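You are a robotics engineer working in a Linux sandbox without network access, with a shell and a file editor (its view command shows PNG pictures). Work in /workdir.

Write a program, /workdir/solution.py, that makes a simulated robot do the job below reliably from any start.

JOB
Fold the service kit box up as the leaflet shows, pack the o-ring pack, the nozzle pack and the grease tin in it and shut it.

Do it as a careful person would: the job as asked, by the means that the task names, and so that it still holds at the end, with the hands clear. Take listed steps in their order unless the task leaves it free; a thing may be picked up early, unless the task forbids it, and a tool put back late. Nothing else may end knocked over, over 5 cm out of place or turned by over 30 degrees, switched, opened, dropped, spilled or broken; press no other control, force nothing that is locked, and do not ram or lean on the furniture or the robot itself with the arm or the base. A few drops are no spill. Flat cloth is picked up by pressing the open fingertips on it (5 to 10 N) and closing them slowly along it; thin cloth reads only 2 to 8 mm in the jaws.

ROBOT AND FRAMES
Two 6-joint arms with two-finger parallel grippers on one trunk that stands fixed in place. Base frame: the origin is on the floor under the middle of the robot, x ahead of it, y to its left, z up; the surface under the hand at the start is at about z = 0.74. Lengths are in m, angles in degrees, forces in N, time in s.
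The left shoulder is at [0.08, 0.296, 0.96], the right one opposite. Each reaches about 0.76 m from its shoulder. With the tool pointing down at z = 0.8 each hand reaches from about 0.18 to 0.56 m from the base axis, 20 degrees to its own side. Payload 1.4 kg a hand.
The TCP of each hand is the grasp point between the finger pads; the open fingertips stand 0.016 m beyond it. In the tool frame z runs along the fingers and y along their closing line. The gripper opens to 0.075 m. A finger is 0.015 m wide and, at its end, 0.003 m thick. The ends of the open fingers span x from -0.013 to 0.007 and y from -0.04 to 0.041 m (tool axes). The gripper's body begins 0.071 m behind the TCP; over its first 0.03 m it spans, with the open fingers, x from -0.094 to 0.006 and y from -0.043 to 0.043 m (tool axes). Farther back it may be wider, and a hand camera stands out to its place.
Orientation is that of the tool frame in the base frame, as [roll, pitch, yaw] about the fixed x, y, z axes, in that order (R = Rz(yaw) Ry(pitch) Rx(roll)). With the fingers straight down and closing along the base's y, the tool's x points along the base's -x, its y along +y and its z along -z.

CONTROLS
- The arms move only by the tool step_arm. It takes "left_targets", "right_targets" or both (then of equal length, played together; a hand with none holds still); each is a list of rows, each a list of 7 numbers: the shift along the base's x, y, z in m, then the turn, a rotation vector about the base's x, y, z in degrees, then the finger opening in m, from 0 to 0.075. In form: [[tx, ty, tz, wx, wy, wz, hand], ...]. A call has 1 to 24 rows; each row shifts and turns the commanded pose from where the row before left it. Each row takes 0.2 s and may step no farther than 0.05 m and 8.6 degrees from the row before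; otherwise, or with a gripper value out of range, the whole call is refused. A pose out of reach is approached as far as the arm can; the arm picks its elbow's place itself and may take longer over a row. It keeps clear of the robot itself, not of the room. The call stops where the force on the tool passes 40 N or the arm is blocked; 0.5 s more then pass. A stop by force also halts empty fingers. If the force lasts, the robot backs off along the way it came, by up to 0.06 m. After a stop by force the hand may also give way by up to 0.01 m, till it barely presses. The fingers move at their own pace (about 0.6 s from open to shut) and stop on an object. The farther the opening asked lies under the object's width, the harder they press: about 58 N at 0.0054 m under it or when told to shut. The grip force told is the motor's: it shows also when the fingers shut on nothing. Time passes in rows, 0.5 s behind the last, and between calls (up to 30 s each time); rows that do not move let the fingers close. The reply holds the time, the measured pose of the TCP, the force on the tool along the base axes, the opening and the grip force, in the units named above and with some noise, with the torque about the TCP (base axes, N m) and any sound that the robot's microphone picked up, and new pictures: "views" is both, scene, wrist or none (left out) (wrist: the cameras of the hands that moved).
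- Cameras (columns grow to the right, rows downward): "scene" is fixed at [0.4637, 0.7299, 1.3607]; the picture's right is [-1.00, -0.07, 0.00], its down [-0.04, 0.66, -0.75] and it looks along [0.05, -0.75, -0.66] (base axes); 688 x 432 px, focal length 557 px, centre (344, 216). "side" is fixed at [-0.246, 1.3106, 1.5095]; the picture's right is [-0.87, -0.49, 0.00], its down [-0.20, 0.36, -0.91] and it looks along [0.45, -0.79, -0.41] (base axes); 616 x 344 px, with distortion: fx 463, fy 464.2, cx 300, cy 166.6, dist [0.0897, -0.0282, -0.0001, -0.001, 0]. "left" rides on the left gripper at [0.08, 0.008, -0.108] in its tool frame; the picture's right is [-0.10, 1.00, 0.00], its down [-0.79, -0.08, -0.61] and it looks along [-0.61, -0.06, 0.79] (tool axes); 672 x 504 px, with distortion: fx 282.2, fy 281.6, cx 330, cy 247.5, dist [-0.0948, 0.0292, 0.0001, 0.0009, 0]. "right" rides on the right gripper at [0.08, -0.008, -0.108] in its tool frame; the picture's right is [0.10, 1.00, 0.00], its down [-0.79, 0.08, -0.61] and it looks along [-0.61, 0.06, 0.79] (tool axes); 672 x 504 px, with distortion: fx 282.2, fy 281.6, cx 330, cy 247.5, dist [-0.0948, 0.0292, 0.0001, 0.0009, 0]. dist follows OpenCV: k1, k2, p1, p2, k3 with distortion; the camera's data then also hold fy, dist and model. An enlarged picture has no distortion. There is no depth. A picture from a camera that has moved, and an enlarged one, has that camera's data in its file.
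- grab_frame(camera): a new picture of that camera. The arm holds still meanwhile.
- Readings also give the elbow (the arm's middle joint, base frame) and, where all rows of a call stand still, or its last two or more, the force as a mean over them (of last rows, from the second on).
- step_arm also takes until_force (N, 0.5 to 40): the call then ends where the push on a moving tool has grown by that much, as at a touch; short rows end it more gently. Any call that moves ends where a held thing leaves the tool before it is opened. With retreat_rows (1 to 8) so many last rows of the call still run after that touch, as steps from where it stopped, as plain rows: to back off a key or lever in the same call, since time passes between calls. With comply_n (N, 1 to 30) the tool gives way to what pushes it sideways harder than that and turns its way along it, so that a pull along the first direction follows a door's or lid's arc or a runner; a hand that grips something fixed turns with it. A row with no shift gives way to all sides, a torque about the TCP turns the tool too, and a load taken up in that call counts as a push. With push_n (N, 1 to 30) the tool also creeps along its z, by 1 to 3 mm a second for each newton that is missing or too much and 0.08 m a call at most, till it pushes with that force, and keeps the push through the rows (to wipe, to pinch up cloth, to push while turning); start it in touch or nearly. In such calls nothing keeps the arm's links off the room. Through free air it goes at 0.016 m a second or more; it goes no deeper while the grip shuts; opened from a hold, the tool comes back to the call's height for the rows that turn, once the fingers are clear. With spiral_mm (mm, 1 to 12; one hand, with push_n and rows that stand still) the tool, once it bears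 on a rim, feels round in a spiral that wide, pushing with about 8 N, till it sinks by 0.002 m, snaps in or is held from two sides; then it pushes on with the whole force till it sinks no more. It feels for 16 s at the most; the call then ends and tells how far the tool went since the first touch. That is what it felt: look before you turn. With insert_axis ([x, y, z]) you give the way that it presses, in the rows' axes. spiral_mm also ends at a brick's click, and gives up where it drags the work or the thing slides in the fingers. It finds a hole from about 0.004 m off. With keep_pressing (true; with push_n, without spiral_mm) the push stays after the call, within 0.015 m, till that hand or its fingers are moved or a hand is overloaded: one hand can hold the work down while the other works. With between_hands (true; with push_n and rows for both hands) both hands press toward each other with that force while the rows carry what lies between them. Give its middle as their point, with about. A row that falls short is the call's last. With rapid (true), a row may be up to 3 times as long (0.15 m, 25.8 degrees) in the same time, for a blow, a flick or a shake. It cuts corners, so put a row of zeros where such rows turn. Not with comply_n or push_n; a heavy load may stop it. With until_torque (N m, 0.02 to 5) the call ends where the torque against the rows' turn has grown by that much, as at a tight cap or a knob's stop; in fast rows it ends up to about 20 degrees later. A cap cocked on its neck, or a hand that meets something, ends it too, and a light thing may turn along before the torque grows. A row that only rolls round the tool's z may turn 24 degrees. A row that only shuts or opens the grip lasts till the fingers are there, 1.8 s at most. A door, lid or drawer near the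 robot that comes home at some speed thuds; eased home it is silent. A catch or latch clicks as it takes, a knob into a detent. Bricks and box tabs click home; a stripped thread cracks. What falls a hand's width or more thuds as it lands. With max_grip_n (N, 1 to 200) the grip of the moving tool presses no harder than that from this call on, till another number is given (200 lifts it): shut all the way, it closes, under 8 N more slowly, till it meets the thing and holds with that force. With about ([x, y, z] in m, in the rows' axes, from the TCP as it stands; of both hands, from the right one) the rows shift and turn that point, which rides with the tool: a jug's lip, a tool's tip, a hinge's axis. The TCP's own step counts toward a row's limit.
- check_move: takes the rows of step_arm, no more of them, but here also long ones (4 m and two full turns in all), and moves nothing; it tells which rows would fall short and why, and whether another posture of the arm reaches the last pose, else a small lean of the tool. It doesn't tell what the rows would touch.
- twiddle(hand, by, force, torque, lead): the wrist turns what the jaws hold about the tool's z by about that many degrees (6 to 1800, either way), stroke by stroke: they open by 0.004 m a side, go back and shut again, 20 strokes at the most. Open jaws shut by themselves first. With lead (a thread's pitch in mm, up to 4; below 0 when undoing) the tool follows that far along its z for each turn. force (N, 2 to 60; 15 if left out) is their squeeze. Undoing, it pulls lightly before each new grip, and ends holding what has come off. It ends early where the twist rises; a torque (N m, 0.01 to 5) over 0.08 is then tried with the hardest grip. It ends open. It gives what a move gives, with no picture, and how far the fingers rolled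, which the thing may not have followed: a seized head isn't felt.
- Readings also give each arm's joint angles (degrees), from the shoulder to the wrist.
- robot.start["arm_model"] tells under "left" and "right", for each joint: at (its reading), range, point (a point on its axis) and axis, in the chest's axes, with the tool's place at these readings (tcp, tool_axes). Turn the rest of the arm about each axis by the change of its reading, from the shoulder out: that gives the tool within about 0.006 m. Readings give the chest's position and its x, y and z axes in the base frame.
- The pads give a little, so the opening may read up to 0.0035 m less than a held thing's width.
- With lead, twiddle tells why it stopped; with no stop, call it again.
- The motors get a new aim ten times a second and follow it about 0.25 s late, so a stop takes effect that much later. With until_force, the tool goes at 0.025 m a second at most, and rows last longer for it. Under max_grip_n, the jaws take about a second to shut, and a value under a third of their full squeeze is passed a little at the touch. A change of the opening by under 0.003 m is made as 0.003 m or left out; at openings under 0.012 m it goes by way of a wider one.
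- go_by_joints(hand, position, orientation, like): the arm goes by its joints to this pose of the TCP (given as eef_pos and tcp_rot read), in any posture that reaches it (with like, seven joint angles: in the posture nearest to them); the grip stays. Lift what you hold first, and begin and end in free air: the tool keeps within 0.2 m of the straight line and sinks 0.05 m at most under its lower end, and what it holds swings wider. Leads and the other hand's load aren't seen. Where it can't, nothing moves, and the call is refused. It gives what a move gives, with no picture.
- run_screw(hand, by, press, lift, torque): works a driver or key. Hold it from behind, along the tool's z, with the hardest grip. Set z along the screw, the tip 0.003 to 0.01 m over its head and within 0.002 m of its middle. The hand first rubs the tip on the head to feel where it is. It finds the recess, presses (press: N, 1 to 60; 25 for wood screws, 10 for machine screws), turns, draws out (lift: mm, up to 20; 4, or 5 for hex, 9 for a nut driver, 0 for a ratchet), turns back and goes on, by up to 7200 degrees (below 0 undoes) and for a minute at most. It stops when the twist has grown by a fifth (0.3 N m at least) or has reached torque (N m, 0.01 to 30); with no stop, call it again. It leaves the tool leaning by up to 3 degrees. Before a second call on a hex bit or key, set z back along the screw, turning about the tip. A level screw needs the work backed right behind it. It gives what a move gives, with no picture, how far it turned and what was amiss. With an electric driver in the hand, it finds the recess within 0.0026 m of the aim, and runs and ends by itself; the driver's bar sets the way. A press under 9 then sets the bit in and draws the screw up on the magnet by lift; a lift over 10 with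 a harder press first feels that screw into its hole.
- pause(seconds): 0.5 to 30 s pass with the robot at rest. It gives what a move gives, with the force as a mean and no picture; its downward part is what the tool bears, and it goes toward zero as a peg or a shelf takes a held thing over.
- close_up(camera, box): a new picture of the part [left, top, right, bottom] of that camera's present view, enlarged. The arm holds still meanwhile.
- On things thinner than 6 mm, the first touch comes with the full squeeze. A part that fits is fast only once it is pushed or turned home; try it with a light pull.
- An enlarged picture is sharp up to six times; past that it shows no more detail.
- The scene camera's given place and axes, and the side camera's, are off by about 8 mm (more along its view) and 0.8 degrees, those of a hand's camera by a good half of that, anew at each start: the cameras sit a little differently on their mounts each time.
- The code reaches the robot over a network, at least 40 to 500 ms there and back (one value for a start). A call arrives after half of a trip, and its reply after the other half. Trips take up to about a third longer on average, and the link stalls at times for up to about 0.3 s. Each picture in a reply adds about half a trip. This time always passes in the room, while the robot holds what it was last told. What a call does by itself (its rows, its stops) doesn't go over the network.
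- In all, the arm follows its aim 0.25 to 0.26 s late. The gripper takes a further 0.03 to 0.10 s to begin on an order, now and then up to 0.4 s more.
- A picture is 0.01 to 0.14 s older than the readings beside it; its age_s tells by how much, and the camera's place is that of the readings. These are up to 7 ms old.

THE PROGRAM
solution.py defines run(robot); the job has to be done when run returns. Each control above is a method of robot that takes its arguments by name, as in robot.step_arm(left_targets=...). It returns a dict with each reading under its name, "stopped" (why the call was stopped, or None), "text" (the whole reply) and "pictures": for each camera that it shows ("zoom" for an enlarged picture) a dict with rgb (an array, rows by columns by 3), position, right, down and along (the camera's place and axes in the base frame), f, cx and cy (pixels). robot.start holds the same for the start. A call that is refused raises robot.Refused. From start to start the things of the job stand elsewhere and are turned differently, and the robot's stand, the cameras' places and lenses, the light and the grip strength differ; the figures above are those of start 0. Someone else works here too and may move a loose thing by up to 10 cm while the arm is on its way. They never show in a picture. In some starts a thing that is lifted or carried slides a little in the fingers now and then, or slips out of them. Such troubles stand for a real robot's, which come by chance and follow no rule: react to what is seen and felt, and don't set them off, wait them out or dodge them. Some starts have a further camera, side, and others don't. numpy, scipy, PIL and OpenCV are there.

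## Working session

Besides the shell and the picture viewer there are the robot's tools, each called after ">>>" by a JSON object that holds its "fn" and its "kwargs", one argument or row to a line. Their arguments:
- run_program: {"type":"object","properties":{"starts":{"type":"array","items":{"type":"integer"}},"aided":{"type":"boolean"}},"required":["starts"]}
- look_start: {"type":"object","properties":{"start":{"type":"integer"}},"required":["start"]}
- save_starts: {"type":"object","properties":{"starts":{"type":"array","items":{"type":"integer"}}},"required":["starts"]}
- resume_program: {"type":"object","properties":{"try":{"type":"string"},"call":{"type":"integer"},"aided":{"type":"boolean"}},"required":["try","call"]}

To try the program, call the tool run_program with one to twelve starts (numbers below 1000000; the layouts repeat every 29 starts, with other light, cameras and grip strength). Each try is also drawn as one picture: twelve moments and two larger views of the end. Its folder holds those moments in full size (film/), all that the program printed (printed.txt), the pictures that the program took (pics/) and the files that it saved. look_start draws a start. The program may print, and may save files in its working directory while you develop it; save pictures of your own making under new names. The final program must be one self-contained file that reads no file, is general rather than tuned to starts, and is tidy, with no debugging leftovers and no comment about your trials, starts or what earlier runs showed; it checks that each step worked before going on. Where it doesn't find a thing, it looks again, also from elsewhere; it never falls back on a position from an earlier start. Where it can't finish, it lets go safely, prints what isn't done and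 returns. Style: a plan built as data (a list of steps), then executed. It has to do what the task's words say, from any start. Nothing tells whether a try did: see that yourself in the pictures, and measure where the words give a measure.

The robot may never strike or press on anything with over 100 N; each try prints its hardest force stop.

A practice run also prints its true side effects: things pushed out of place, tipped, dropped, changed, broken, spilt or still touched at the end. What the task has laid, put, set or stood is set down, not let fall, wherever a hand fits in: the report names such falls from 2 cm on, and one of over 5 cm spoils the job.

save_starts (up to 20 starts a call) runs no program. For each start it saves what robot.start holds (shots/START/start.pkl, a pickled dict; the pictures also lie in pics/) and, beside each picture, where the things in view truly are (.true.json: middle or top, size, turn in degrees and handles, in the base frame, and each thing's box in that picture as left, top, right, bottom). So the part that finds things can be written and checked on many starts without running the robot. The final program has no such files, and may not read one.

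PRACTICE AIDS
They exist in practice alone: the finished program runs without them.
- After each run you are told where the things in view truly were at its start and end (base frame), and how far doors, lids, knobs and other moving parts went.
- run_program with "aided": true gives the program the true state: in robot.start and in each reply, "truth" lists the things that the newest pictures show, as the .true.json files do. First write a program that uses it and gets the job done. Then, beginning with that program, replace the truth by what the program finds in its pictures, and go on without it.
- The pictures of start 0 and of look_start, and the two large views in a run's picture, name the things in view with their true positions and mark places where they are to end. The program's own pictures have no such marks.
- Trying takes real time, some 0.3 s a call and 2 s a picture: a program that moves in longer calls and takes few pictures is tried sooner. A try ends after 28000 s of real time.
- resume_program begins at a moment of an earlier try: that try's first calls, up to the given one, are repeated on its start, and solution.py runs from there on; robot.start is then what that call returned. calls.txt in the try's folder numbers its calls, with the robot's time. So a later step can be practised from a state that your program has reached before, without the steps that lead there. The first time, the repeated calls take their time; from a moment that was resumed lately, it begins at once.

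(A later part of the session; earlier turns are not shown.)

>>> {"fn": "resume_program", "kwargs": {
  "try": "032_start2",
  "call": 262,
  "aided": true
}}

```text
start 2: the program ran to its end; ended at 639 s after 39 calls; force stops 0; side effects: kit mailer roll is still touched; kit mailer inner is still touched; kit mailer right front ear is still touched; picture: runs/040_start2/film.png
truly, at the start (base frame, m): service kit box middle [0.372, -0.001, 0.741], turned -94.0 degrees; o-ring pack middle [0.488, 0.232, 0.749], turned -163.0 degrees; service kit box inside top [0.374, -0.001, 0.743], turned -94.0 degrees; nozzle pack middle [0.469, -0.18, 0.749], turned 25.0 degrees; grease tin middle [0.334, -0.26, 0.749], turned -130.0 degrees; service kit box right front ear middle [0.27, -0.103, 0.741], turned to -0.0 degrees (shut 90.0, open 0.0); service kit box left front ear middle [0.286, 0.115, 0.741], turned to -0.0 degrees (shut 90.0, open 0.0); service kit box right side middle [0.364, -0.11, 0.741], turned to 0.0 degrees (shut 90.0, open 0.0); service kit box left side middle [0.38, 0.108, 0.741], turned to 0.0 degrees (shut 90.0, open 0.0); service kit box front wall middle [0.281, 0.006, 0.741], turned to -0.0 degrees (shut 90.0, open 0.0); service kit box wall top middle [0.255, 0.008, 0.741], turned to -0.0 degrees (shut 90.0, open 0.0); service kit box inner wall middle [0.23, 0.01, 0.741], turned to 0.0 degrees (shut 90.0, open 0.0); service kit box left back ear middle [0.471, 0.101, 0.741], turned to 0.0 degrees (shut 90.0, open 0.0); service kit box right back ear middle [0.455, -0.116, 0.741], turned to 0.0 degrees (shut 90.0, open 0.0); service kit box back wall middle [0.464, -0.008, 0.741], turned to -0.0 degrees (shut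 90.0, open 0.0); service kit box left lid wing middle [0.56, 0.084, 0.741], turned to 0.0 degrees (shut 90.0, open 0.0)
truly, at the end (base frame, m): service kit box middle [0.375, 0.057, 0.742], turned -180.0 degrees; o-ring pack middle [0.501, 0.298, 0.749], turned 180.0 degrees; service kit box inside top [0.375, 0.055, 0.743], turned -180.0 degrees; nozzle pack middle [0.443, -0.3, 0.749], turned 0.0 degrees; grease tin middle [0.317, -0.298, 0.749], turned -130.0 degrees; service kit box inner wall middle [0.375, 0.193, 0.759], turned to 31.1 degrees (shut 90.0, open 0.0); service kit box wall top middle [0.375, 0.174, 0.742], turned to 13.9 degrees (shut 90.0, open 0.0); service kit box front wall middle [0.375, 0.148, 0.741], turned to -0.2 degrees (shut 90.0, open 0.0); service kit box right front ear middle [0.316, 0.118, 0.765], turned to 98.6 degrees (shut 90.0, open 0.0); service kit box left front ear middle [0.437, 0.128, 0.767], turned to 78.0 degrees (shut 90.0, open 0.0); service kit box right side middle [0.288, 0.057, 0.764], turned to 88.2 degrees (shut 90.0, open 0.0); service kit box left side middle [0.465, 0.057, 0.764], turned to 83.6 degrees (shut 90.0, open 0.0); service kit box right back ear middle [0.314, -0.01, 0.765], turned to 88.9 degrees (shut 90.0, open 0.0); service kit box left back ear middle [0.439, -0.009, 0.767], turned to 90.6 degrees (shut 90.0, open 0.0); service kit box back wall middle [0.376, -0.035, 0.742], turned to -0.0 degrees (shut 90.0, open 0.0); service kit box lid flap middle [0.376, -0.204, 0.742], turned to -0.0 degrees (shut 90.0, open 0.0)
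truly, parts that move: service kit box right front ear turns from 90 (shut) to 0 (open) degrees: -0 at the start, -0 to 98.6 on the way, 98.6 at the end; service kit box left front ear turns from 90 (shut) to 0 (open) degrees: -0 at the start, -0 to 78 on the way, 78 at the end; service kit box right side turns from 90 (shut) to 0 (open) degrees: 0 at the start, 0 to 88.2 on the way, 88.2 at the end; service kit box left side turns from 90 (shut) to 0 (open) degrees: 0 at the start, 0 to 83.7 on the way, 83.6 at the end; service kit box front wall turns from 90 (shut) to 0 (open) degrees: -0 at the start, -0.3 to -0 on the way, -0.2 at the end; service kit box wall top turns from 90 (shut) to 0 (open) degrees: -0 at the start, -0 to 18.9 on the way, 13.9 at the end; service kit box inner wall turns from 90 (shut) to 0 (open) degrees: 0 at the start, 0 to 31.1 on the way, 31.1 at the end; service kit box left back ear turns from 90 (shut) to 0 (open) degrees: 0 at the start, 0 to 90.8 on the way, 90.6 at the end
down [-19.8 101.5   2.5] F[ 0.  -0.2 -6.3] o68.8 RFE=94 LFE=78 RS=83 LS=84 RBE=89 LBE=91 box[ 0.  -0.   0.5] -89 t0
   B [-19.9 170.3   0. ] 0.0
in [-19.8 108.3   2.2] F[-0.1 -0.5 -6.3] o58.4 RFE=94 LFE=78 RS=83 LS=84 RBE=89 LBE=91 box[0.  2.  0.5] -89 t0
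   B [-20.1 166.6   0. ] 5.1
press [-20.9 108.1   0.6] F[ -0.2  -0.6 -21.8] o58.4 RFE=94 LFE=78 RS=83 LS=84 RBE=89 LBE=91 box[0.  2.  0.5] -89 t0
   B [-21.1 166.5  -1.3] 4.8
squeeze [-20.9 108.1   0.7] F[ -0.1  -0.6 -21.9] o58.2 RFE=94 LFE=78 RS=83 LS=84 RBE=89 LBE=91 box[0.  2.  0.5] -89 t0
   B [-21.1 166.3  -1.2] 15.2
a4 [-20.6 108.    1. ] F[ -0.3  -0.7 -21.9] o58.2 RFE=94 LFE=78 RS=83 LS=84 RBE=89 LBE=91 box[0.  2.  0.5] -89 t0
   B [-20.8 166.2   1.6] 14.4
a8 [-20.6 107.7   0.9] F[ -0.1  -0.7 -20.8] o58.0 IW=4 WT=4 RFE=94 LFE=78 RS=83 LS=84 RBE=89 LBE=91 box[0.  2.  0.5] -89 t0
   B [-20.8 165.6   4.5] 13.7
a14 [-20.6 107.2   1.3] F[ -0.   -0.7 -20.5] o57.5 IW=7 WT=7 RFE=94 LFE=78 RS=83 LS=84 RBE=89 LBE=91 box[0.  2.  0.5] -89 t0
   B [-20.8 164.1   9.5] 11.6
a22 [-21.  106.4   1.6] F[  0.   -0.6 -20.4] o57.0 IW=11 WT=12 RFE=94 LFE=78 RS=83 LS=84 RBE=89 LBE=91 box[0.  2.  0.5] -89 t0
   B [-21.2 161.6  15.8] 8.5
a32 [-21.  106.4   1.7] F[  0.1  -0.8 -19.9] o55.2 IW=15 WT=17 RFE=94 LFE=78 RS=83 LS=84 RBE=89 LBE=91 box[0.  2.  0.5] -89 t0
   B [-21.1 157.5  22.7] 8.2
a42 [-21.3 114.5   2.5] F[ -0.4  -1.9 -18.9] o46.2 IW=20 WT=19 RFE=94 LFE=78 RS=84 LS=84 RBE=89 LBE=91 box[0.  1.  0.5] -89 t0
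   B [-21.2 153.7  26.9] 6.6
a52 [-20.7 117.8   4.6] F[ -0.5  -3.  -15.4] o39.1 IW=31 WT=14 RFE=99 LFE=78 RS=88 LS=84 RBE=89 LBE=91 box[-2.  -2.   0.5] -90 t0
   B [-20.7 147.7  29.8] 8.3
```

```bash
cd /workdir; ls; wc -l src/*.py exp/dev.py; cat src/work.py
```

```text
__pycache__
build.sh
exp
pics
runs
shots
solution.py
src
start0
tmp
   49 src/body.py
   77 src/card.py
  124 src/kin.py
  191 src/motion.py
  212 src/track.py
   46 src/vision.py
  263 src/work.py
  136 exp/dev.py
 1098 total


# ---------------------------------------------------------------- folding

PARK = {hand: pose(DOWN, [.27, .33 * s, .95]) for hand, s in SIGN.items()}
ENDS = {"front": -1, "back": 1}
UP = np.array([0, 0, 1.])


def leaning(roll=0, pitch=0, yaw=0):
    """Tool axes: fingers down, then pointing to the left by roll and ahead by pitch."""
    return rx(roll) @ ry(-pitch) @ rz(yaw) @ DOWN


class Folder:
    """The moves that fold the card. Places are in mm on the flat blank or in the box frame."""

    def __init__(self, rig, box):
        self.rig, self.arms, self.box = rig, rig.arms, box

    @property
    def frame(self):
        """The box frame, turned by quarters so that it runs with the base's axes."""
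        return self.box.T @ pose(rz(-90 * round(yaw_of(self.box.T) / 90)))

    def way(self, R, point, opening, finger=0, push=(0, 0, 0), frame=None):
        """Waypoint with one fingertip (finger = 1 or -1 along the tool's y) or their middle at a point."""
        frame = self.frame if frame is None else frame
        tip = TIP + [0, finger * opening / 2, 0]
        return Way(frame @ pose(R, np.divide(point, 1000) - R @ tip), opening, self.frame[:3, :3] @ push)

    def tip(self, hand, finger=0):
        arm = self.arms[hand]
        return apply(inv(self.frame) @ arm.T, TIP + [0, finger * arm.opening / 2, 0]) * 1000

    def wait(self, seconds):
        self.rig.take(self.rig.robot.pause(seconds=seconds))

    def rise(self, hand, height):
        """Waypoints that take a hand straight up till its fingertips are that high above the table."""
        arm = self.arms[hand]
        here = Way(arm.T, arm.grip)
        return [here, here.moved(UP * max(TABLE + height - apply(arm.T, TIP)[2], 0))]

    def approach(self, hand, way, height=.075, within=.0012):
        """Go over the box to a waypoint, and down to it."""
        above = way.moved(UP * max(TABLE + height - apply(way.T, TIP)[2], 0))
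        self.rig.go(hand, *self.rise(hand, height), above, speed=.2)
        self.rig.reach(hand, way, speed=.08, within=within)

    def park(self, hand):
        self.rig.go(hand, *self.rise(hand, .09), Way(PARK[hand], OPEN), speed=.2)

    def hold(self, hand, x, y, lean=30, force=18, opening=.07):
        """Pin the card to the table with both fingertips, one behind the other."""
        R = leaning(-SIGN[hand] * lean, 0, -SIGN[hand] * 90)
        touch = 3 + 6.5 * sind(lean)
        self.approach(hand, self.way(R, (x, y, touch + 9), opening), within=.002)
        self.rig.go(hand, self.way(R, (x, y, touch - 2), opening), self.way(R, (x, y, touch), opening, push=-force * UP), speed=.02)

    def pin(self, hand, x, y, lean=25, force=18):
        """Pin the card to the table with the shut fingers."""
        R = leaning(-SIGN[hand] * lean, 5)
        self.approach(hand, self.way(R, (x, y, 13), 0.), within=.002)
        self.rig.go(hand, self.way(R, (x, y, 2), 0.), self.way(R, (x, y, 4), 0., push=force * np.array([0, -.18 * SIGN[hand], -1])), speed=.02)

    def carry(self, hand, target, lift=.006):
        """Take the box, which this hand grips, to another place on the table."""
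        arm, middle = self.arms[hand], pose(None, (.058, 0, 0))
        grip = inv(self.box.T @ middle) @ arm.T
        d = difference(self.box.T @ middle, target @ middle)
        ways = [Way(shifted(self.box.T @ middle, d * t) @ grip, arm.grip) for t in np.linspace(0, 1, 10)]
        self.rig.go(hand, *[way.moved(UP * lift) for way in ways], ways[-1], speed=.08)
        self.box.T = arm.T @ inv(middle @ grip)
        self.box.T = pose(rz(yaw_of(self.box.T)), (*self.box.T[:2, 3], TABLE))

    def let_go(self, hand):
        self.rig.go(hand, *self.rise(hand, .02), speed=.04)

    # The sides. A flap that lies flat gives a finger no way under it. So it is pinned, and the
    # rest of the blank is tilted about its crease, after which it stands up a little.

    def lift_edge(self, hand, hinge, span, push, top=50, opening=.06, rolls=(-6, 16)):
        """Lift an edge on this hand's side with a fingertip, about a crease that is pinned."""
        s = SIGN[hand]

        def on_edge(angle, push, out=0, up=0):
            R = leaning(s * np.interp(angle, (0, top), rolls), .25 * angle)
            point = (0, s * (hinge + span * cosd(angle) + out), span * sind(angle) + up)
            return self.way(R, point, opening, s, (0, -s * push * cosd(angle), -push * sind(angle) - 2 * (angle + up == 0)))

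        self.approach(hand, on_edge(0, 0, 5, 8))
        self.rig.go(hand, on_edge(0, 0, 5, .1), on_edge(0, 0, 5), on_edge(0, 1), on_edge(0, push), speed=.02)
        self.say('in', hand, s)
        self.rig.go(hand, *[on_edge(a, push) for a in np.linspace(0, top, 11)[1:]], speed=.07)
        self.say('top',hand,s)
        self.wait(8)
        self.rig.go(hand, *[on_edge(a, .6 * push) for a in np.linspace(top, 15, 8)[1:]], on_edge(10, 0), on_edge(10, 0, 15, 1), speed=.07)

    def prise(self, hand, hinge, span, behind, x=0, top=50, squeeze=11, press=13):
        """Bend up a flat flap on this hand's side: one fingertip pins the card behind the crease,
        the other bears on the flap's edge and lifts it as the hand rolls."""
        s = SIGN[hand]

        def astride(angle, press=0, gap=0, up=0, shut=False):
            reach, height = behind + span * cosd(angle) + gap, span * sind(angle) - 3
            R = leaning(s * np.degrees(np.arctan2(height, reach)), 4 + .2 * angle)
            way = self.way(R, (x, s * (hinge - behind), 3 + up), np.hypot(reach, height) / 1000, -s, -press * UP)
            way.opening *= not shut
            return way

        self.approach(hand, astride(0, 0, 6, 7))
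        self.rig.go(hand, astride(0, 0, 6), astride(0, press, 6), speed=.02)
        self.say('down', hand, -s)
        self.rig.grip(hand, 0., max_grip_n=squeeze)
        self.say('in', hand, -s)
        self.rig.go(hand, *[astride(a, press, shut=True) for a in np.linspace(0, top / 2, 6)[1:]], speed=.04)
        self.say('half', hand, -s)
        self.rig.go(hand, *[astride(a, press, shut=True) for a in np.linspace(top / 2, top, 6)[1:]], speed=.04)
        self.say('top', hand, -s)
        self.wait(4)
        self.rig.go(hand, *[astride(a, press, shut=True) for a in np.linspace(top, .45 * top, 6)[1:]], speed=.05)
        self.rig.go(hand, astride(.45 * top, 0), speed=.05)
        self.rig.grip(hand, OPEN, max_grip_n=200)

    def flap_frame(self, hand, flap, angles, still="floor"):
        """Frame on a flap's crease that runs with the base's axes if the flap lies flat on this hand's side."""
        point, axis = hinge_line(flap)
        x = SIGN[hand] * axis
        return self.box.bent(angles, still).frames()[flap] @ pose(np.c_[x, np.cross(UP, x), UP], point)

    def on_flap(self, hand, flap, angles, radius, pitch=0, opening=0., press=0, still="floor", along=0, push=(0, 0, 0)):
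        """Waypoint in line with a flap, the card being bent to these angles."""
        s = SIGN[hand]
        return self.way(leaning(-s * 90, pitch), (along, s * radius, 0), opening, 0, push - press * UP,
                        self.flap_frame(hand, flap, angles, still))

    def on_side(self, hand, *args, **more):
        return self.on_flap(hand, hand + " side", *args, **more)

    def swing_side(self, hand, start, end, radius, pitch, press=0):
        angles = np.linspace(start, end, int(abs(end - start) / 9) + 2)[1:]
        return self.rig.go(hand, *[self.on_side(hand, {hand + " side": a}, radius, pitch, 0., press) for a in angles], speed=.08)

    def take_flap(self, hand, flap, width, crease):
        """Slide a finger under a flap that stands up a little on a crease, and grip it."""
        s, opening = SIGN[hand], .014
        slope = max(38, self.box.angles[crease])
        R = leaning(s * (slope - 90))
        edge = apply(inv(self.frame) @ self.flap_frame(hand, flap, {}), (0, s * width / 1000, 0)) * 1000 - [0, 0, 1.5]
        depth = min((edge[2] + 1.5 - 4) / sind(slope) + 2, 20)
        under = edge + R[:, 2] * depth
        under[2] = max(under[2] - 2, 4)
        self.approach(hand, self.way(R, (0, edge[1] + s * 8, under[2]), opening, s))
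        self.rig.go(hand, self.way(R, under, opening, s), speed=.02)
        self.rig.go(hand, self.on_flap(hand, flap, {crease: slope}, width - depth, 0, opening), speed=.03)
        self.rig.grip(hand, 0.)
        self.box.angles[crease] = slope
        return width - depth

    def take_side(self, hand):
        """Grip a side that stands up a little and raise it."""
        side = hand + " side"
        radius = self.take_flap(hand, side, 45.3, side)
        self.swing_side(hand, self.box.angles[side], 105, radius, 0, 2)
        self.swing_side(hand, 105, 50, radius, 0)
        self.box.angles[side] = 50
        return radius

    def tilt_by_side(self, hand, radius):
        """Tilt the blank by the side that this hand grips, while the other side is pinned."""
        far = OTHER[hand] + " side"
        up = [self.on_side(hand, {far: a, hand + " side": 50 - .4 * a}, radius, 0, still=far) for a in range(0, 57, 7)]
        self.rig.go(hand, *up[1:], speed=.08)
        self.say('top',hand)
        self.wait(8)
        self.rig.go(hand, *up[:1:-1], speed=.08)
        self.let_go(OTHER[hand])
        self.rig.go(hand, up[0], speed=.08)

    def set_side(self, hand):
        """Bend a raised side well over, so that it springs back to upright."""
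        side, radius, pitch = hand + " side", 22, 33
        angle = self.box.angles[side]
        self.rig.grip(hand, .016)
        self.rig.reach(hand, self.on_side(hand, {}, radius, pitch, .016))
        self.rig.grip(hand, 0.)
        self.swing_side(hand, angle, 141, radius, pitch, 3)
        self.wait(20)
        self.swing_side(hand, 141, 83, radius, pitch)
        self.box.angles[side] = 83
        self.rig.grip(hand, .02)
        self.rig.go(hand, self.on_side(hand, {}, 60, pitch, .02))

    # The ears. A fresh crease is stiffer than the side's folded one, so it is first bent in the
    # grip; then the ear is swept round and pinched toward the side.

    def crease_ear(self, hand, end):
        s, e, ear = SIGN[hand], ENDS[end], f"{hand} {end} ear"

        def on_ear(angle, side, opening=0., height=26):
            frame = self.box.bent({ear: angle, hand + " side": side}).frames()[ear]
            return self.way(leaning(-s * 90, 13 * e), (e * 98, s * (86.5 + height), 1.5), opening, frame=frame)

        angle, side = self.box.angles[ear], self.box.angles[hand + " side"]
        self.approach(hand, on_ear(angle, side, .024), within=.002)
        self.rig.grip(hand, 0.)
        self.rig.go(hand, *[on_ear(a, 88) for a in np.linspace(angle, 68, 8)[1:]], on_ear(55, 88), on_ear(42, 86), speed=.08)
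        self.rig.grip(hand, .02)
        self.box.angles[ear] = 32

    def set_ear(self, hand, end, over):
        s, e, ear = SIGN[hand], ENDS[end], f"{hand} {end} ear"
        hinge = np.array([e * 65.7, s * 86.5])
        finger = np.array([(x, -s * y, z - 16) for z, flare, thick in FINGER_SECTIONS for x in (flare, 6.5) for y in (0, thick)])
        finger = np.vstack([np.linspace(a, b, 8) for a, b in zip(finger, finger[4:])])

        def behind(angle, push=0, clear=0):
            def by(angles, values):
                return np.interp(angle, angles, values)

            R = leaning(0, 12 if e > 0 else by((50, 100), (-13, 0)))
            along, ahead = np.array([e * cosd(angle), -s * sind(angle)]), np.array([-e * sind(angle), -s * cosd(angle)])
            corners = finger @ R.T
            front = (corners[corners[:, 2] < 16, :2] @ ahead).max()
            point = hinge + along * by((90, 130), (40, 33 + 3 * e)) - ahead * (1.5 + front + clear)
            gap = by((70, 105), (104, 88.5)) - s * point[1]
            return self.way(R, (*point, 27), gap / 1000, -s, (*ahead * push * by((40, 70, 100, 130), (0, 1, 1, 0)), 0))

        angle = self.box.angles[ear]
        self.approach(hand, behind(angle, clear=12), within=.002)
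        self.rig.go(hand, *[behind(a, 1) for a in np.linspace(angle, over, 13)], speed=.04)
        self.wait(15)
        self.say("pinched", hand, -s)
        self.rig.go(hand, *[behind(a) for a in np.linspace(over, 78, 9)[1:]], speed=.05)
        self.box.angles[ear] = 92

    # The front, with the box turned so that it lies to the left.

    def raise_front(self):
        """Wedge the outer finger under the front wall and push it upright."""
        R = leaning(-40)

        def behind(angle, push=0, out=0):
            along, outward = np.array([0, cosd(angle), sind(angle)]), np.array([0, sind(angle), -cosd(angle)])
            face = np.array([0, 69.1, 1.5]) + 1.5 * outward
            corner = face + 52.5 * along
            point = face + 42 * along if angle > 50 else corner + R[:, 2] * min(10.5, (corner[2] - 4) / sind(50))
            return self.way(R, point + [0, out, 0], OPEN, 1, -push * outward)

        angle = self.box.angles["front wall"]
        self.approach("left", behind(angle, out=12))
        self.rig.go("left", behind(angle), *[behind(a, min(3.5, (a - angle) / 6)) for a in np.linspace(angle + 6, 86, 12)], speed=.05)

    def over_front(self, angle, front=86):
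        """The outer finger behind the upright front wall, the inner one on the inner wall."""
        top = np.interp(angle, (135, 180), (0, 80))
        frames = self.box.bent({"front wall": front, "wall top": top, "inner wall": angle - top}).frames()
        inner = apply(inv(self.frame) @ frames["inner wall"], (-.152, 0, 0)) * 1000
        height = min(inner[2], 41)
        across = np.array([0, 70.6 + height * cosd(front), height]) - inner
        R = leaning(np.degrees(np.arctan2(across[2], across[1])))
        return self.way(R, inner, np.linalg.norm(across) / 1000, -1, (0, -np.interp(angle, (65, 90, 115), (3.3, 1.5, 0)), 0))
```

```bash
cd /workdir; cat src/motion.py src/card.py exp/dev.py
```

```text
# ---------------------------------------------------------------- moving the arms

DOWN = np.diag([-1., 1., -1.])
TIP = np.array([0, 0, .016])
OPEN = 0.075


def read_pose(reply, hand):
    R = Rotation.from_euler("xyz", reply[hand + "_tcp_rot"], degrees=True).as_matrix()
    return pose(R, reply[hand + "_eef_pos"])


class Unreachable(Exception):
    pass


class Arm:
    """One arm: its readings, their calibration, and the lead that its soft joints need."""

    FRICTION = np.radians([.43, .45, 1., 1.05, 1.1, .95])
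    FRICTION_PER_LOAD = np.radians([0, .16, 0, 0, 0, 0])
    SAG = np.radians([0, -.25, -.15, 0, 0, 0])
    STIFFNESS = np.array([80., 80, 80, 10, 10, 10])
    MOST_LEAD = np.radians(9)
    BACKLASH = np.radians([.13, .1, .04, .06, .07, .08])

    def __init__(self, start, hand):
        self.hand = hand
        self.chain = Chain(start, hand)
        self.q = self.chain.q0
        self.side = np.zeros(6)
        self.push = np.zeros(3)
        self.aim = read_pose(start, hand)
        self.grip = start[hand + "_opening"]
        self.read(start)
        self.told_mount = inv(self.aim) @ View(start["pictures"][hand]).told
        self.mount = self.told_mount
        self.offsets = np.zeros(6)
        self.base = np.eye(4)
        self.flange = np.eye(4)

    def read(self, reply):
        self.q = self.chain.ik(read_pose(reply, self.hand), self.q)[0]
        self.opening = reply[self.hand + "_opening"]
        self.force = np.array(reply[self.hand + "_contact_force"])

    def true_pose(self, q, side=0):
        return self.base @ self.chain.fk(q + self.offsets - side * self.BACKLASH) @ self.flange

    @property
    def T(self):
        return self.true_pose(self.q, self.side)

    @property
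    def camera(self):
        return self.T @ self.mount

    def joints_for(self, T, q, margin=4):
        q, error = self.chain.ik(inv(self.base) @ T @ inv(self.flange), q + self.offsets)
        q = q - self.offsets
        room = np.degrees(np.minimum(q - self.chain.limits[:, 0], self.chain.limits[:, 1] - q))
        if error > 3e-4 or room.min() < margin:
            raise Unreachable(f"{self.hand} hand at {T[:3, 3].round(3)}, joints {np.degrees(q).round()}")
        return q

    def shoulder_load(self, q):
        T, P, A = self.chain.frames(q)
        masses = zip((1, .9, .6, .6), ((P[1] + P[2]) / 2, (P[2] + P[3]) / 2, (P[4] + P[5]) / 2, apply(T, [-.044, 0, -.1])))
        return abs(sum(np.cross(p - P[1], [0, 0, -9.8 * m]) @ A[1] for m, p in masses))

    def lead(self, q, side):
        return side * (self.FRICTION + self.FRICTION_PER_LOAD * self.shoulder_load(q)) + self.SAG

    def aims_along(self, ways):
        """The commanded poses that make the tool follow these waypoints, and the last sides."""
        q, side, aims = self.q, self.side.copy(), []
        turned = q - side * self.BACKLASH
        for way in ways:
            q = self.joints_for(way.T, q)
            step = q - turned
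            moving = np.abs(step) > np.radians(.06)
            side = np.where(step * side > 0, side, np.where(moving, np.sign(step), side))
            turned = np.where(step * side > 0, q, turned)
            extra = self.chain.jacobian(q)[1][:3].T @ way.push / self.STIFFNESS
            extra /= max(np.abs(extra).max() / self.MOST_LEAD, 1)
            side = np.where(~moving & (np.abs(extra) > np.radians(.15)), np.sign(extra), side)
            aims.append(self.chain.fk(q + side * self.BACKLASH + self.lead(q, side) + extra))
        return aims, side

    def steps_along(self, ways, speed):
        steps = [Way(self.T, self.grip, self.push)]
        for way in ways:
            steps += steps[-1].steps_to(way, speed)
        return steps[1:]

    def rows_along(self, steps):
        """The rows of step_arm for these steps, and the state that they leave the arm in.

        The fingers answer sooner than the arm, so they get their orders a row later.
        """
        aims, side = self.aims_along(steps)
        rows, last = [], self.aim
        openings = [self.grip] + [float(np.clip(way.opening, 0, OPEN)) for way in steps]
        for aim, opening in zip(aims + aims[-1:], openings):
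            d = difference(last, aim)
            n = int(max(np.linalg.norm(d[:3]) / .048, np.degrees(np.linalg.norm(d[3:])) / 8.4)) + 1
            rows += [[*map(float, d[:3] / n), *map(float, np.degrees(d[3:] / n)), opening]] * n
            last = aim
        return rows, (last, side, rows[-1][6], steps[-1].push)


class Way:
    """A waypoint: true pose of the tool, finger opening, and the push that it is to give."""

    def __init__(self, T, opening=None, push=(0, 0, 0)):
        self.T, self.opening, self.push = T, opening, np.array(push, float)

    def moved(self, shift, push=(0, 0, 0)):
        return Way(pose(self.T[:3, :3], self.T[:3, 3] + shift), self.opening, push)

    def steps_to(self, other, speed):
        """Waypoints a row apart up to the other, the fingertips going straight."""
        tip = pose(None, TIP)
        d = difference(self.T @ tip, other.T @ tip)
        turn = np.linalg.norm(d[3:])
        opening = self.opening if other.opening is None else other.opening
        n = int(max(max(np.linalg.norm(d[:3]), .1 * turn) / (speed * .2), turn / .11,
                    np.linalg.norm(other.push - self.push) / 4)) + 1
        return [Way(shifted(self.T @ tip, d * t) @ inv(tip), self.opening + t * (opening - self.opening),
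                    self.push + t * (other.push - self.push)) for t in np.arange(1, n + 1) / n]


class Rig:
    """Both arms and the calls to the robot."""

    def __init__(self, robot):
        self.robot = robot
        self.reply = robot.start
        self.arms = {hand: Arm(robot.start, hand) for hand in HANDS}
        self.fixed = {name: View(p) for name, p in robot.start["pictures"].items() if name not in HANDS}

    def take(self, reply):
        self.reply = reply
        for arm in self.arms.values():
            arm.read(reply)
        return reply

    def move(self, paths, speed=.1, **options):
        """Take hands through lists of waypoints, together. Tells whether they got through.

        Card that slides out from between open fingers ends a call too; the move then goes on.
        """
        paths = {hand: self.arms[hand].steps_along(ways, speed) for hand, ways in paths.items()}
        while True:
            plans = {hand: self.arms[hand].rows_along(ways) for hand, ways in paths.items()}
            count = max(len(rows) for rows, _ in plans.values())
            count += count > 4
            rows = {hand + "_targets": rows + [[0] * 6 + rows[-1][6:]] * (count - len(rows)) for hand, (rows, _) in plans.items()}
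            for k in range(0, count, 24):
                reply = self.take(self.robot.step_arm(**{name: part[k:k + 24] for name, part in rows.items()}, **options))
                if reply["stopped"]:
                    break
            else:
                for hand, (_, end) in plans.items():
                    arm = self.arms[hand]
                    arm.aim, arm.side, arm.grip, arm.push = end
                return True
            for hand in paths:
                arm = self.arms[hand]
                arm.aim, arm.side, arm.push = read_pose(reply, hand), np.zeros(6), np.zeros(3)
            if "left the tool" not in reply["stopped"] or all(self.arms[hand].grip == 0 for hand in paths):
                return False
            row = k + int(re.search(r"row (\d+)", reply["text"]).group(1))
            paths = {hand: ways[min(row, len(ways)) - 1:] for hand, ways in paths.items()}

    def go(self, hand, *ways, speed=.1, **options):
        return self.move({hand: ways}, speed, **options)

    def reach(self, hand, *ways, speed=.1, within=.0012):
        """Go through free air and correct what the joints' friction leaves at the end."""
        self.go(hand, *ways, speed=speed)
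        for _ in range(4):
            if np.linalg.norm(apply(self.arms[hand].T, TIP) - apply(ways[-1].T, TIP)) < within:
                break
            self.go(hand, ways[-1])

    def grip(self, hand, opening, **options):
        self.arms[hand].grip = opening
        return self.take(self.robot.step_arm(**{hand + "_targets": [[0] * 6 + [float(opening)]] * 2}, **options))


# ---------------------------------------------------------------- the card
# Box frame: origin on the table under the middle of the floor, x from the front wall to the
# lid, y to the left, z up. Outlines are those of the flat blank, in mm.

TABLE = 0.74
CARD = 0.003


def mirrored(points):
    return [(x, -y) for x, y in points[::-1]]


def both_halves(points):
    return points + mirrored(points)


def card_panels():
    """name: (parent, a point of the hinge, hinge axis, outline clockwise from above)."""
    panels = {
        "floor": (None, None, None, both_halves([(-69.1, 86.5), (69.1, 86.5)])),
        "front wall": ("floor", (-69.1, 0), (0, 1), both_halves([(-114.8, 87.9), (-69.1, 87.9)])),
        "wall top": ("front wall", (-114, 0), (0, 1), both_halves([(-120.9, 83.9), (-114, 83.9)])),
        "inner wall": ("wall top", (-120.9, 0), (0, 1), both_halves(
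            [(-163.8, 31.3), (-166.8, 32.8), (-166.8, 63.7), (-163.8, 65.2), (-163.8, 80.9), (-120.9, 83.9)])),
        "back wall": ("floor", (69.1, 0), (0, -1), both_halves([(69.1, 86.7), (114.9, 86.7)])),
        "lid": ("back wall", (114, 0), (0, -1), both_halves([(114, 83), (243.6, 83)])),
        "tuck": ("lid", (242.6, 0), (0, -1), both_halves([(242.6, 77.9), (280.4, 65.8)])),
    }
    for hand, s in zip(HANDS, (1, -1)):
        for name, parent, point, axis, outline in (
                ("side", "floor", (0, 86.5), (s, 0), [(-66.3, 86.5), (-66.3, 131.8), (66.3, 131.8), (66.3, 86.5)]),
                ("front ear", hand + " side", (-65.7, 110), (0, 1),
                 [(-65.7, 89.8), (-124.3, 89.8), (-124.3, 119.7), (-104.1, 129.8), (-65.7, 129.8)]),
                ("back ear", hand + " side", (65.7, 110), (0, -1),
                 [(65.7, 129.8), (98.7, 129.9), (119.1, 119.8), (119.1, 89.8), (65.7, 89.8)]),
                ("wing", "lid", (178, 82), (s, 0),
                 [(121, 82), (122.4, 89.8), (129.8, 99.9), (144.2, 110.4), (161.7, 119.4), (222.5, 119.4), (237, 82)])):
            panels[f"{hand} {name}"] = (parent, (point[0], s * point[1]), axis, outline if s > 0 else mirrored(outline))
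    return panels


PANELS = card_panels()
HINGES = [name for name in PANELS if name != "floor"]
SLOT = [(-60, 29.4), (-60, 65.2), (-64.5, 65.2), (-64.5, 29.4)]


def hinge_line(name):
    _, point, axis, _ = PANELS[name]
    return np.array([point[0] / 1000, point[1] / 1000, CARD / 2]), np.array([axis[0], axis[1], 0.])


class Box:
    """Where the card lies and how far each of its creases is bent (degrees)."""

    def __init__(self, T, angles=None):
        self.T = T
        self.angles = dict.fromkeys(HINGES, 0.) | (angles or {})

    def bent(self, angles, still="floor"):
        """The card with other angles, one panel staying where it is."""
        box = Box(self.T, self.angles | angles)
        if still != "floor":
            box.T = self.frames()[still] @ inv(box.frames()[still]) @ box.T
        return box

    def frames(self):
        """For each panel, the pose that takes points of the flat blank to the base frame."""
        F = {"floor": self.T}
        for name in HINGES:
            F[name] = F[PANELS[name][0]] @ turn_about(*hinge_line(name), np.radians(self.angles[name]))
        return F

    def at(self, x, y, z, panel="floor"):
        """A point given in mm on the flat blank, carried along by a panel."""
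        return apply(self.T if panel == "floor" else self.frames()[panel], np.array([x, y, z]) / 1000)

import pickle
np.set_printoptions(precision=1,suppress=True,linewidth=200)
TRUTH={'front wall':'front wall','wall top':'wall top','inner wall':'inner wall','back wall':'back wall','lid':'lid'}
def truth_angles(reply):
    out={}
    for t in reply.get('truth',[]):
        if 'now' in t and t['name'].startswith('service kit box '):
            n=t['name'][16:].replace('lid wing','wing')
            out[n if n in HINGES else 'tuck' if ('flap' in n or 'tuck' in n) else n]=t['now']
    return out
def truth_box(truth):
    T={t['name']:t for t in truth}; A=[];B=[]
    ref={'':(0,0),' left front ear':(-94.3,109),' right front ear':(-94.3,-109),' left side':(0,109.2),' right side':(0,-109.2),' inner wall':(-143.1,0),' front wall':(-91.9,0),' wall top':(-117.7,0),' back wall':(91.9,0),' left back ear':(91.1,109),' right back ear':(91.1,-109),' lid':(178.3,0),' left lid wing':(181.1,98.8),' right lid wing':(181.1,-98.8)}
    for k,p in ref.items():
        if 'service kit box'+k in T: A.append(complex(*p)/1000); B.append(complex(*T['service kit box'+k]['centre'][:2]))
    A,B=np.array(A),np.array(B); r=((B-B.mean())*np.conj(A-A.mean())).sum(); r/=abs(r); c=B.mean()-r*A.mean()
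    return pose(rz(np.degrees(np.angle(r))),[c.real,c.imag,.74])
def overlay(view,box,name=None):
    im=np.ascontiguousarray(view.rgb[...,::-1]); k,P,u,n=visible_edges(view,box); ok=agreement(view,box)[1]
    im[view.hidden>0]=im[view.hidden>0]//2+np.uint8([60,0,0])
    for p,o in zip(u,ok): cv2.circle(im,(int(p[0]*16),int(p[1]*16)),16,(0,200,0) if o else (0,0,255),-1,cv2.LINE_AA,4)
    if name: cv2.imwrite(name,im)
    return im

import os
def tool(z,y):
    z=unit(z); x=unit(np.cross(y,z)); return np.c_[x,np.cross(z,x),z]
def at_tip(R,p,local=TIP): return pose(R,np.asarray(p)-R@local)
class Count:
    def __init__(s,robot,n=0): s.robot=robot; s.n=n; s.start=robot.start; s.Refused=robot.Refused
    def __getattr__(s,k):
        f=getattr(s.robot,k)
        def g(**kw):
            s.n+=1; r=f(**kw)
            extra=[l[:90] for l in r['text'].split('\n') if not l.startswith(('time','left_','right_','chest','left joints','right joints')) and 'times; it has' not in l and l.strip() and l!='taken' and not l.startswith('stops so far')]
            if extra: print('  call',s.n,extra)
            return r
        return g
def save(name,rig,*more):
    import sys,types
    m=types.ModuleType(__name__); m.__dict__.update(globals()); sys.modules[__name__]=m
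    r=rig.robot; rig.robot=None; rep=rig.reply; rig.reply=None
    pickle.dump((r.n,rig,more),open(f'ck_{name}.pkl','wb')); rig.robot=r; rig.reply=rep; print('checkpoint',name,'call',r.n)
class U(pickle.Unpickler):
    def find_class(s,m,n): return globals()[n] if n in globals() and not m.startswith(('numpy','scipy','builtins')) else super().find_class(m,n)
def load(path,robot):
    n,rig,more=U(open('/workdir/runs/'+path,'rb')).load(); rig.robot=Count(robot,n); rig.reply=robot.start
    for a in rig.arms.values(): a.push=getattr(a,'push',np.zeros(3))
    return (rig,)+more
def dev_calibrate(robot):
    rig=Rig(Count(robot)); box=Box(truth_box(robot.start['truth'])); rig.move({h:[Way(PARK[h])] for h in HANDS},.15)
    looks={h:[] for h in HANDS}; tips={h:[] for h in HANDS}
    for h,s in zip(HANDS,(1,-1)):
        a=rig.arms[h]
        for p,yaw,tx,ty in (((0,110,70),0,-35,-5),((0,60,90),0,25,-5),((40,30,130),0,0,0),((-25,0,45),0,0,0),((0,60,70),-80,0,-10),((-90,30,60),0,0,-30),((-60,90,80),30,-10,0)):
            T=at_tip(box.T[:3,:3]@rx(s*tx)@ry(ty)@rz(s*yaw)@DOWN,box.at(p[0],s*p[1],p[2]))
            try: rig.go(h,Way(T),speed=.15)
            except Unreachable as e: print(e); continue
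            v=View(rig.robot.grab_frame(camera=h)['pictures'][h])
            fit_card([v],box,np.zeros(6),{},[[.015]*3+[.07]*3],[.03,.02,.012,.006,.003,.0015,.001])
            ok=agreement(v,box)[1]
            if ok.mean()>.6: looks[h].append((a.q,a.side,inv(box.T)@v.T))
            if p[2]==45:
                z=View(rig.robot.close_up(camera=h,box=[210,150,450,330])['pictures']['zoom']); f=fingertips_in(z,a.mount,a.opening)
                if f is not None: tips[h].append((z,a.opening,f))
        rig.go(h,Way(PARK[h]),speed=.15)
    box,m=calibrate(rig.arms,looks,tips,box); print('calib',[len(t) for t in tips.values()],m*1000,difference(box.T,truth_box(robot.start['truth']))*1000)
    return rig,box
def zoom(rig,cam,p,half,view=None):
    v=view or rig.fixed[cam]; u=v.project(p); w=half*v.f[0]/np.linalg.norm(p-v.T[:3,3]); h=w*v.size[1]/v.size[0]
    u=np.clip(u,[w,h],v.size-[w,h])
    return rig.robot.close_up(camera=cam,box=[int(u[0]-w),int(u[1]-h),int(u[0]+w),int(u[1]+h)])
def status(rig,box,tag,r=None):
    out=tag
    for h in HANDS:
        a=rig.arms[h]; p=apply(inv(box.T),apply(a.T,TIP))*1000
        if p[2]<150: out+=f' {h[0]}{p} o{a.opening*1000:.1f} F{box.T[:3,:3].T@a.force}'
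    if r is not None and 'truth' in r:
        ang={k:v for k,v in truth_angles(r).items() if abs(v)>.9}; b=[t for t in r['truth'] if t['name']=='service kit box']
        out+=f' {ang}'+(f" box{apply(inv(box.T),b[0]['centre'])*1000} yaw{b[0]['yaw']} tilt{b[0].get('tilt')}" if b else '')
    print(out)
def handzoom(rig,h,p,half=.04):
    v=View(rig.robot.start['pictures'][h]) if False else None
    a=rig.arms[h]; v=View(dict(rgb=np.zeros((504,672,3),np.uint8),f=282.2,cx=330,cy=247.5,position=[0,0,0],right=[1,0,0],down=[0,1,0],along=[0,0,1]),a.camera)
    return zoom(rig,h,p,half,v)
def load_of(arm):
    qa=arm.chain.ik(arm.aim,arm.q)[0]; J=arm.chain.jacobian(arm.q)[1]
    tau=(qa-arm.q-arm.lead(arm.q,arm.side))*arm.STIFFNESS; w=1/(arm.FRICTION*arm.STIFFNESS)
    return np.linalg.lstsq(J[:3].T*w[:,None],tau*w,rcond=None)[0]
def st(rig,box,tag,h,F=TIP,cam=None):
    a=rig.arms[h]; r=rig.robot.grab_frame(camera=cam) if cam else None
    Tb=inv(box.T)@a.T; out=f'{tag} {apply(Tb,F)*1000} z{Tb[:3,2]*100} F{box.T[:3,:3].T@load_of(a)} o{a.opening*1000:.1f}'
    if r:
        out+=' '+' '.join(f'{k}={v}' for k,v in truth_angles(r).items() if abs(v)>.9)
        b=[t for t in r['truth'] if t['name']=='service kit box']
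        if b: out+=f" box{apply(inv(box.T),b[0]['centre'])*1000} {b[0]['yaw']} t{b[0].get('tilt')}"
    print(out); return r
def tbox(rig,box,cam='scene',off=None):
    r=rig.robot.grab_frame(camera=cam); t={x['name']:x for x in r['truth']}
    b=t['service kit box']; ax=[t[k]['axis'] for k in t if k.endswith(('front wall',)) and 'axis' in t[k]]
    yaw=np.degrees(np.arctan2(-ax[0][0],ax[0][1])) if ax else b['yaw']+90
    yaw=(yaw-yaw_of(box.T)+90)%180-90+yaw_of(box.T)
    T=pose(rz(yaw),[b['centre'][0]-.0049,b['centre'][1],.74])
    return Box(T,box.angles|truth_angles(r))

def torque_of(arm):
    qa=arm.chain.ik(arm.aim,arm.q)[0]; J=arm.chain.jacobian(arm.q)[1]
    tau=(qa-arm.q-arm.lead(arm.q,arm.side))*arm.STIFFNESS
    return np.linalg.solve(J.T,tau)
def angs(rig,cam='scene'): return {k:v for k,v in truth_angles(rig.robot.grab_frame(camera=cam)).items() if abs(v)>.9}

def W(R,p,op,finger=0,push=(0,0,0),depth=0):
    return Way(pose(R,np.asarray(p)-R@[0,finger*op/2,.016-depth]),op,push)
def pad(arm,finger): return np.array([0,finger*arm.opening/2,.016])
def rep(rig,box,tag,h,finger=0,cam='scene'):
    return st(rig,box,tag,h,pad(rig.arms[h],finger),cam)

def tlook(self,tag=None):
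    b=tbox(self.rig,self.box); self.box=b
    if tag: print(tag,f'box{b.T[:2,3]*1000} {np.degrees(logrot(b.T[:3,:3])[2]):.1f}',short(b.angles))
def short(a): return ' '.join(''.join(w[0] for w in k.split()).upper()+f'={v:.0f}' for k,v in a.items() if abs(v)>2.5)
def say(self,tag,h=None,finger=0,cam='scene'):
    if globals().get('DRY'): return rep(None,None,tag)
    r=self.rig.robot.grab_frame(camera=cam); out=tag; box=self.box
    if h:
        a=self.rig.arms[h]; out+=f' {apply(inv(self.frame)@a.T,pad(a,finger))*1000} F{self.frame[:3,:3].T@load_of(a)} o{a.opening*1000:.1f}'
    b=[t for t in r['truth'] if t['name']=='service kit box']
    print(out,short(truth_angles(r)),f"box{apply(inv(self.frame),np.array(b[0]['centre'])-[.0049,0,0])*1000-[0,0,1.5]} {b[0]['yaw']+90:.0f} t{b[0].get('tilt')}" if b else '')
Folder.look=tlook; Folder.say=say

def dev_shift(f,hand,c,yaw,to,width):
    rig=f.rig; turn=(yaw+90)%180-90
    a=W(leaning(0,0,turn),[c[0]-.0049,c[1],.745],.07); b=W(leaning(0,0,0),[*to,.745],0.)
    f.approach(hand,a,within=.002); rig.grip(hand,0.,max_grip_n=20); print('grip',rig.arms[hand].opening)
    f.approach(hand,b,within=.002); rig.grip(hand,.07,max_grip_n=200); rig.go(hand,*f.rise(hand,.08))
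```

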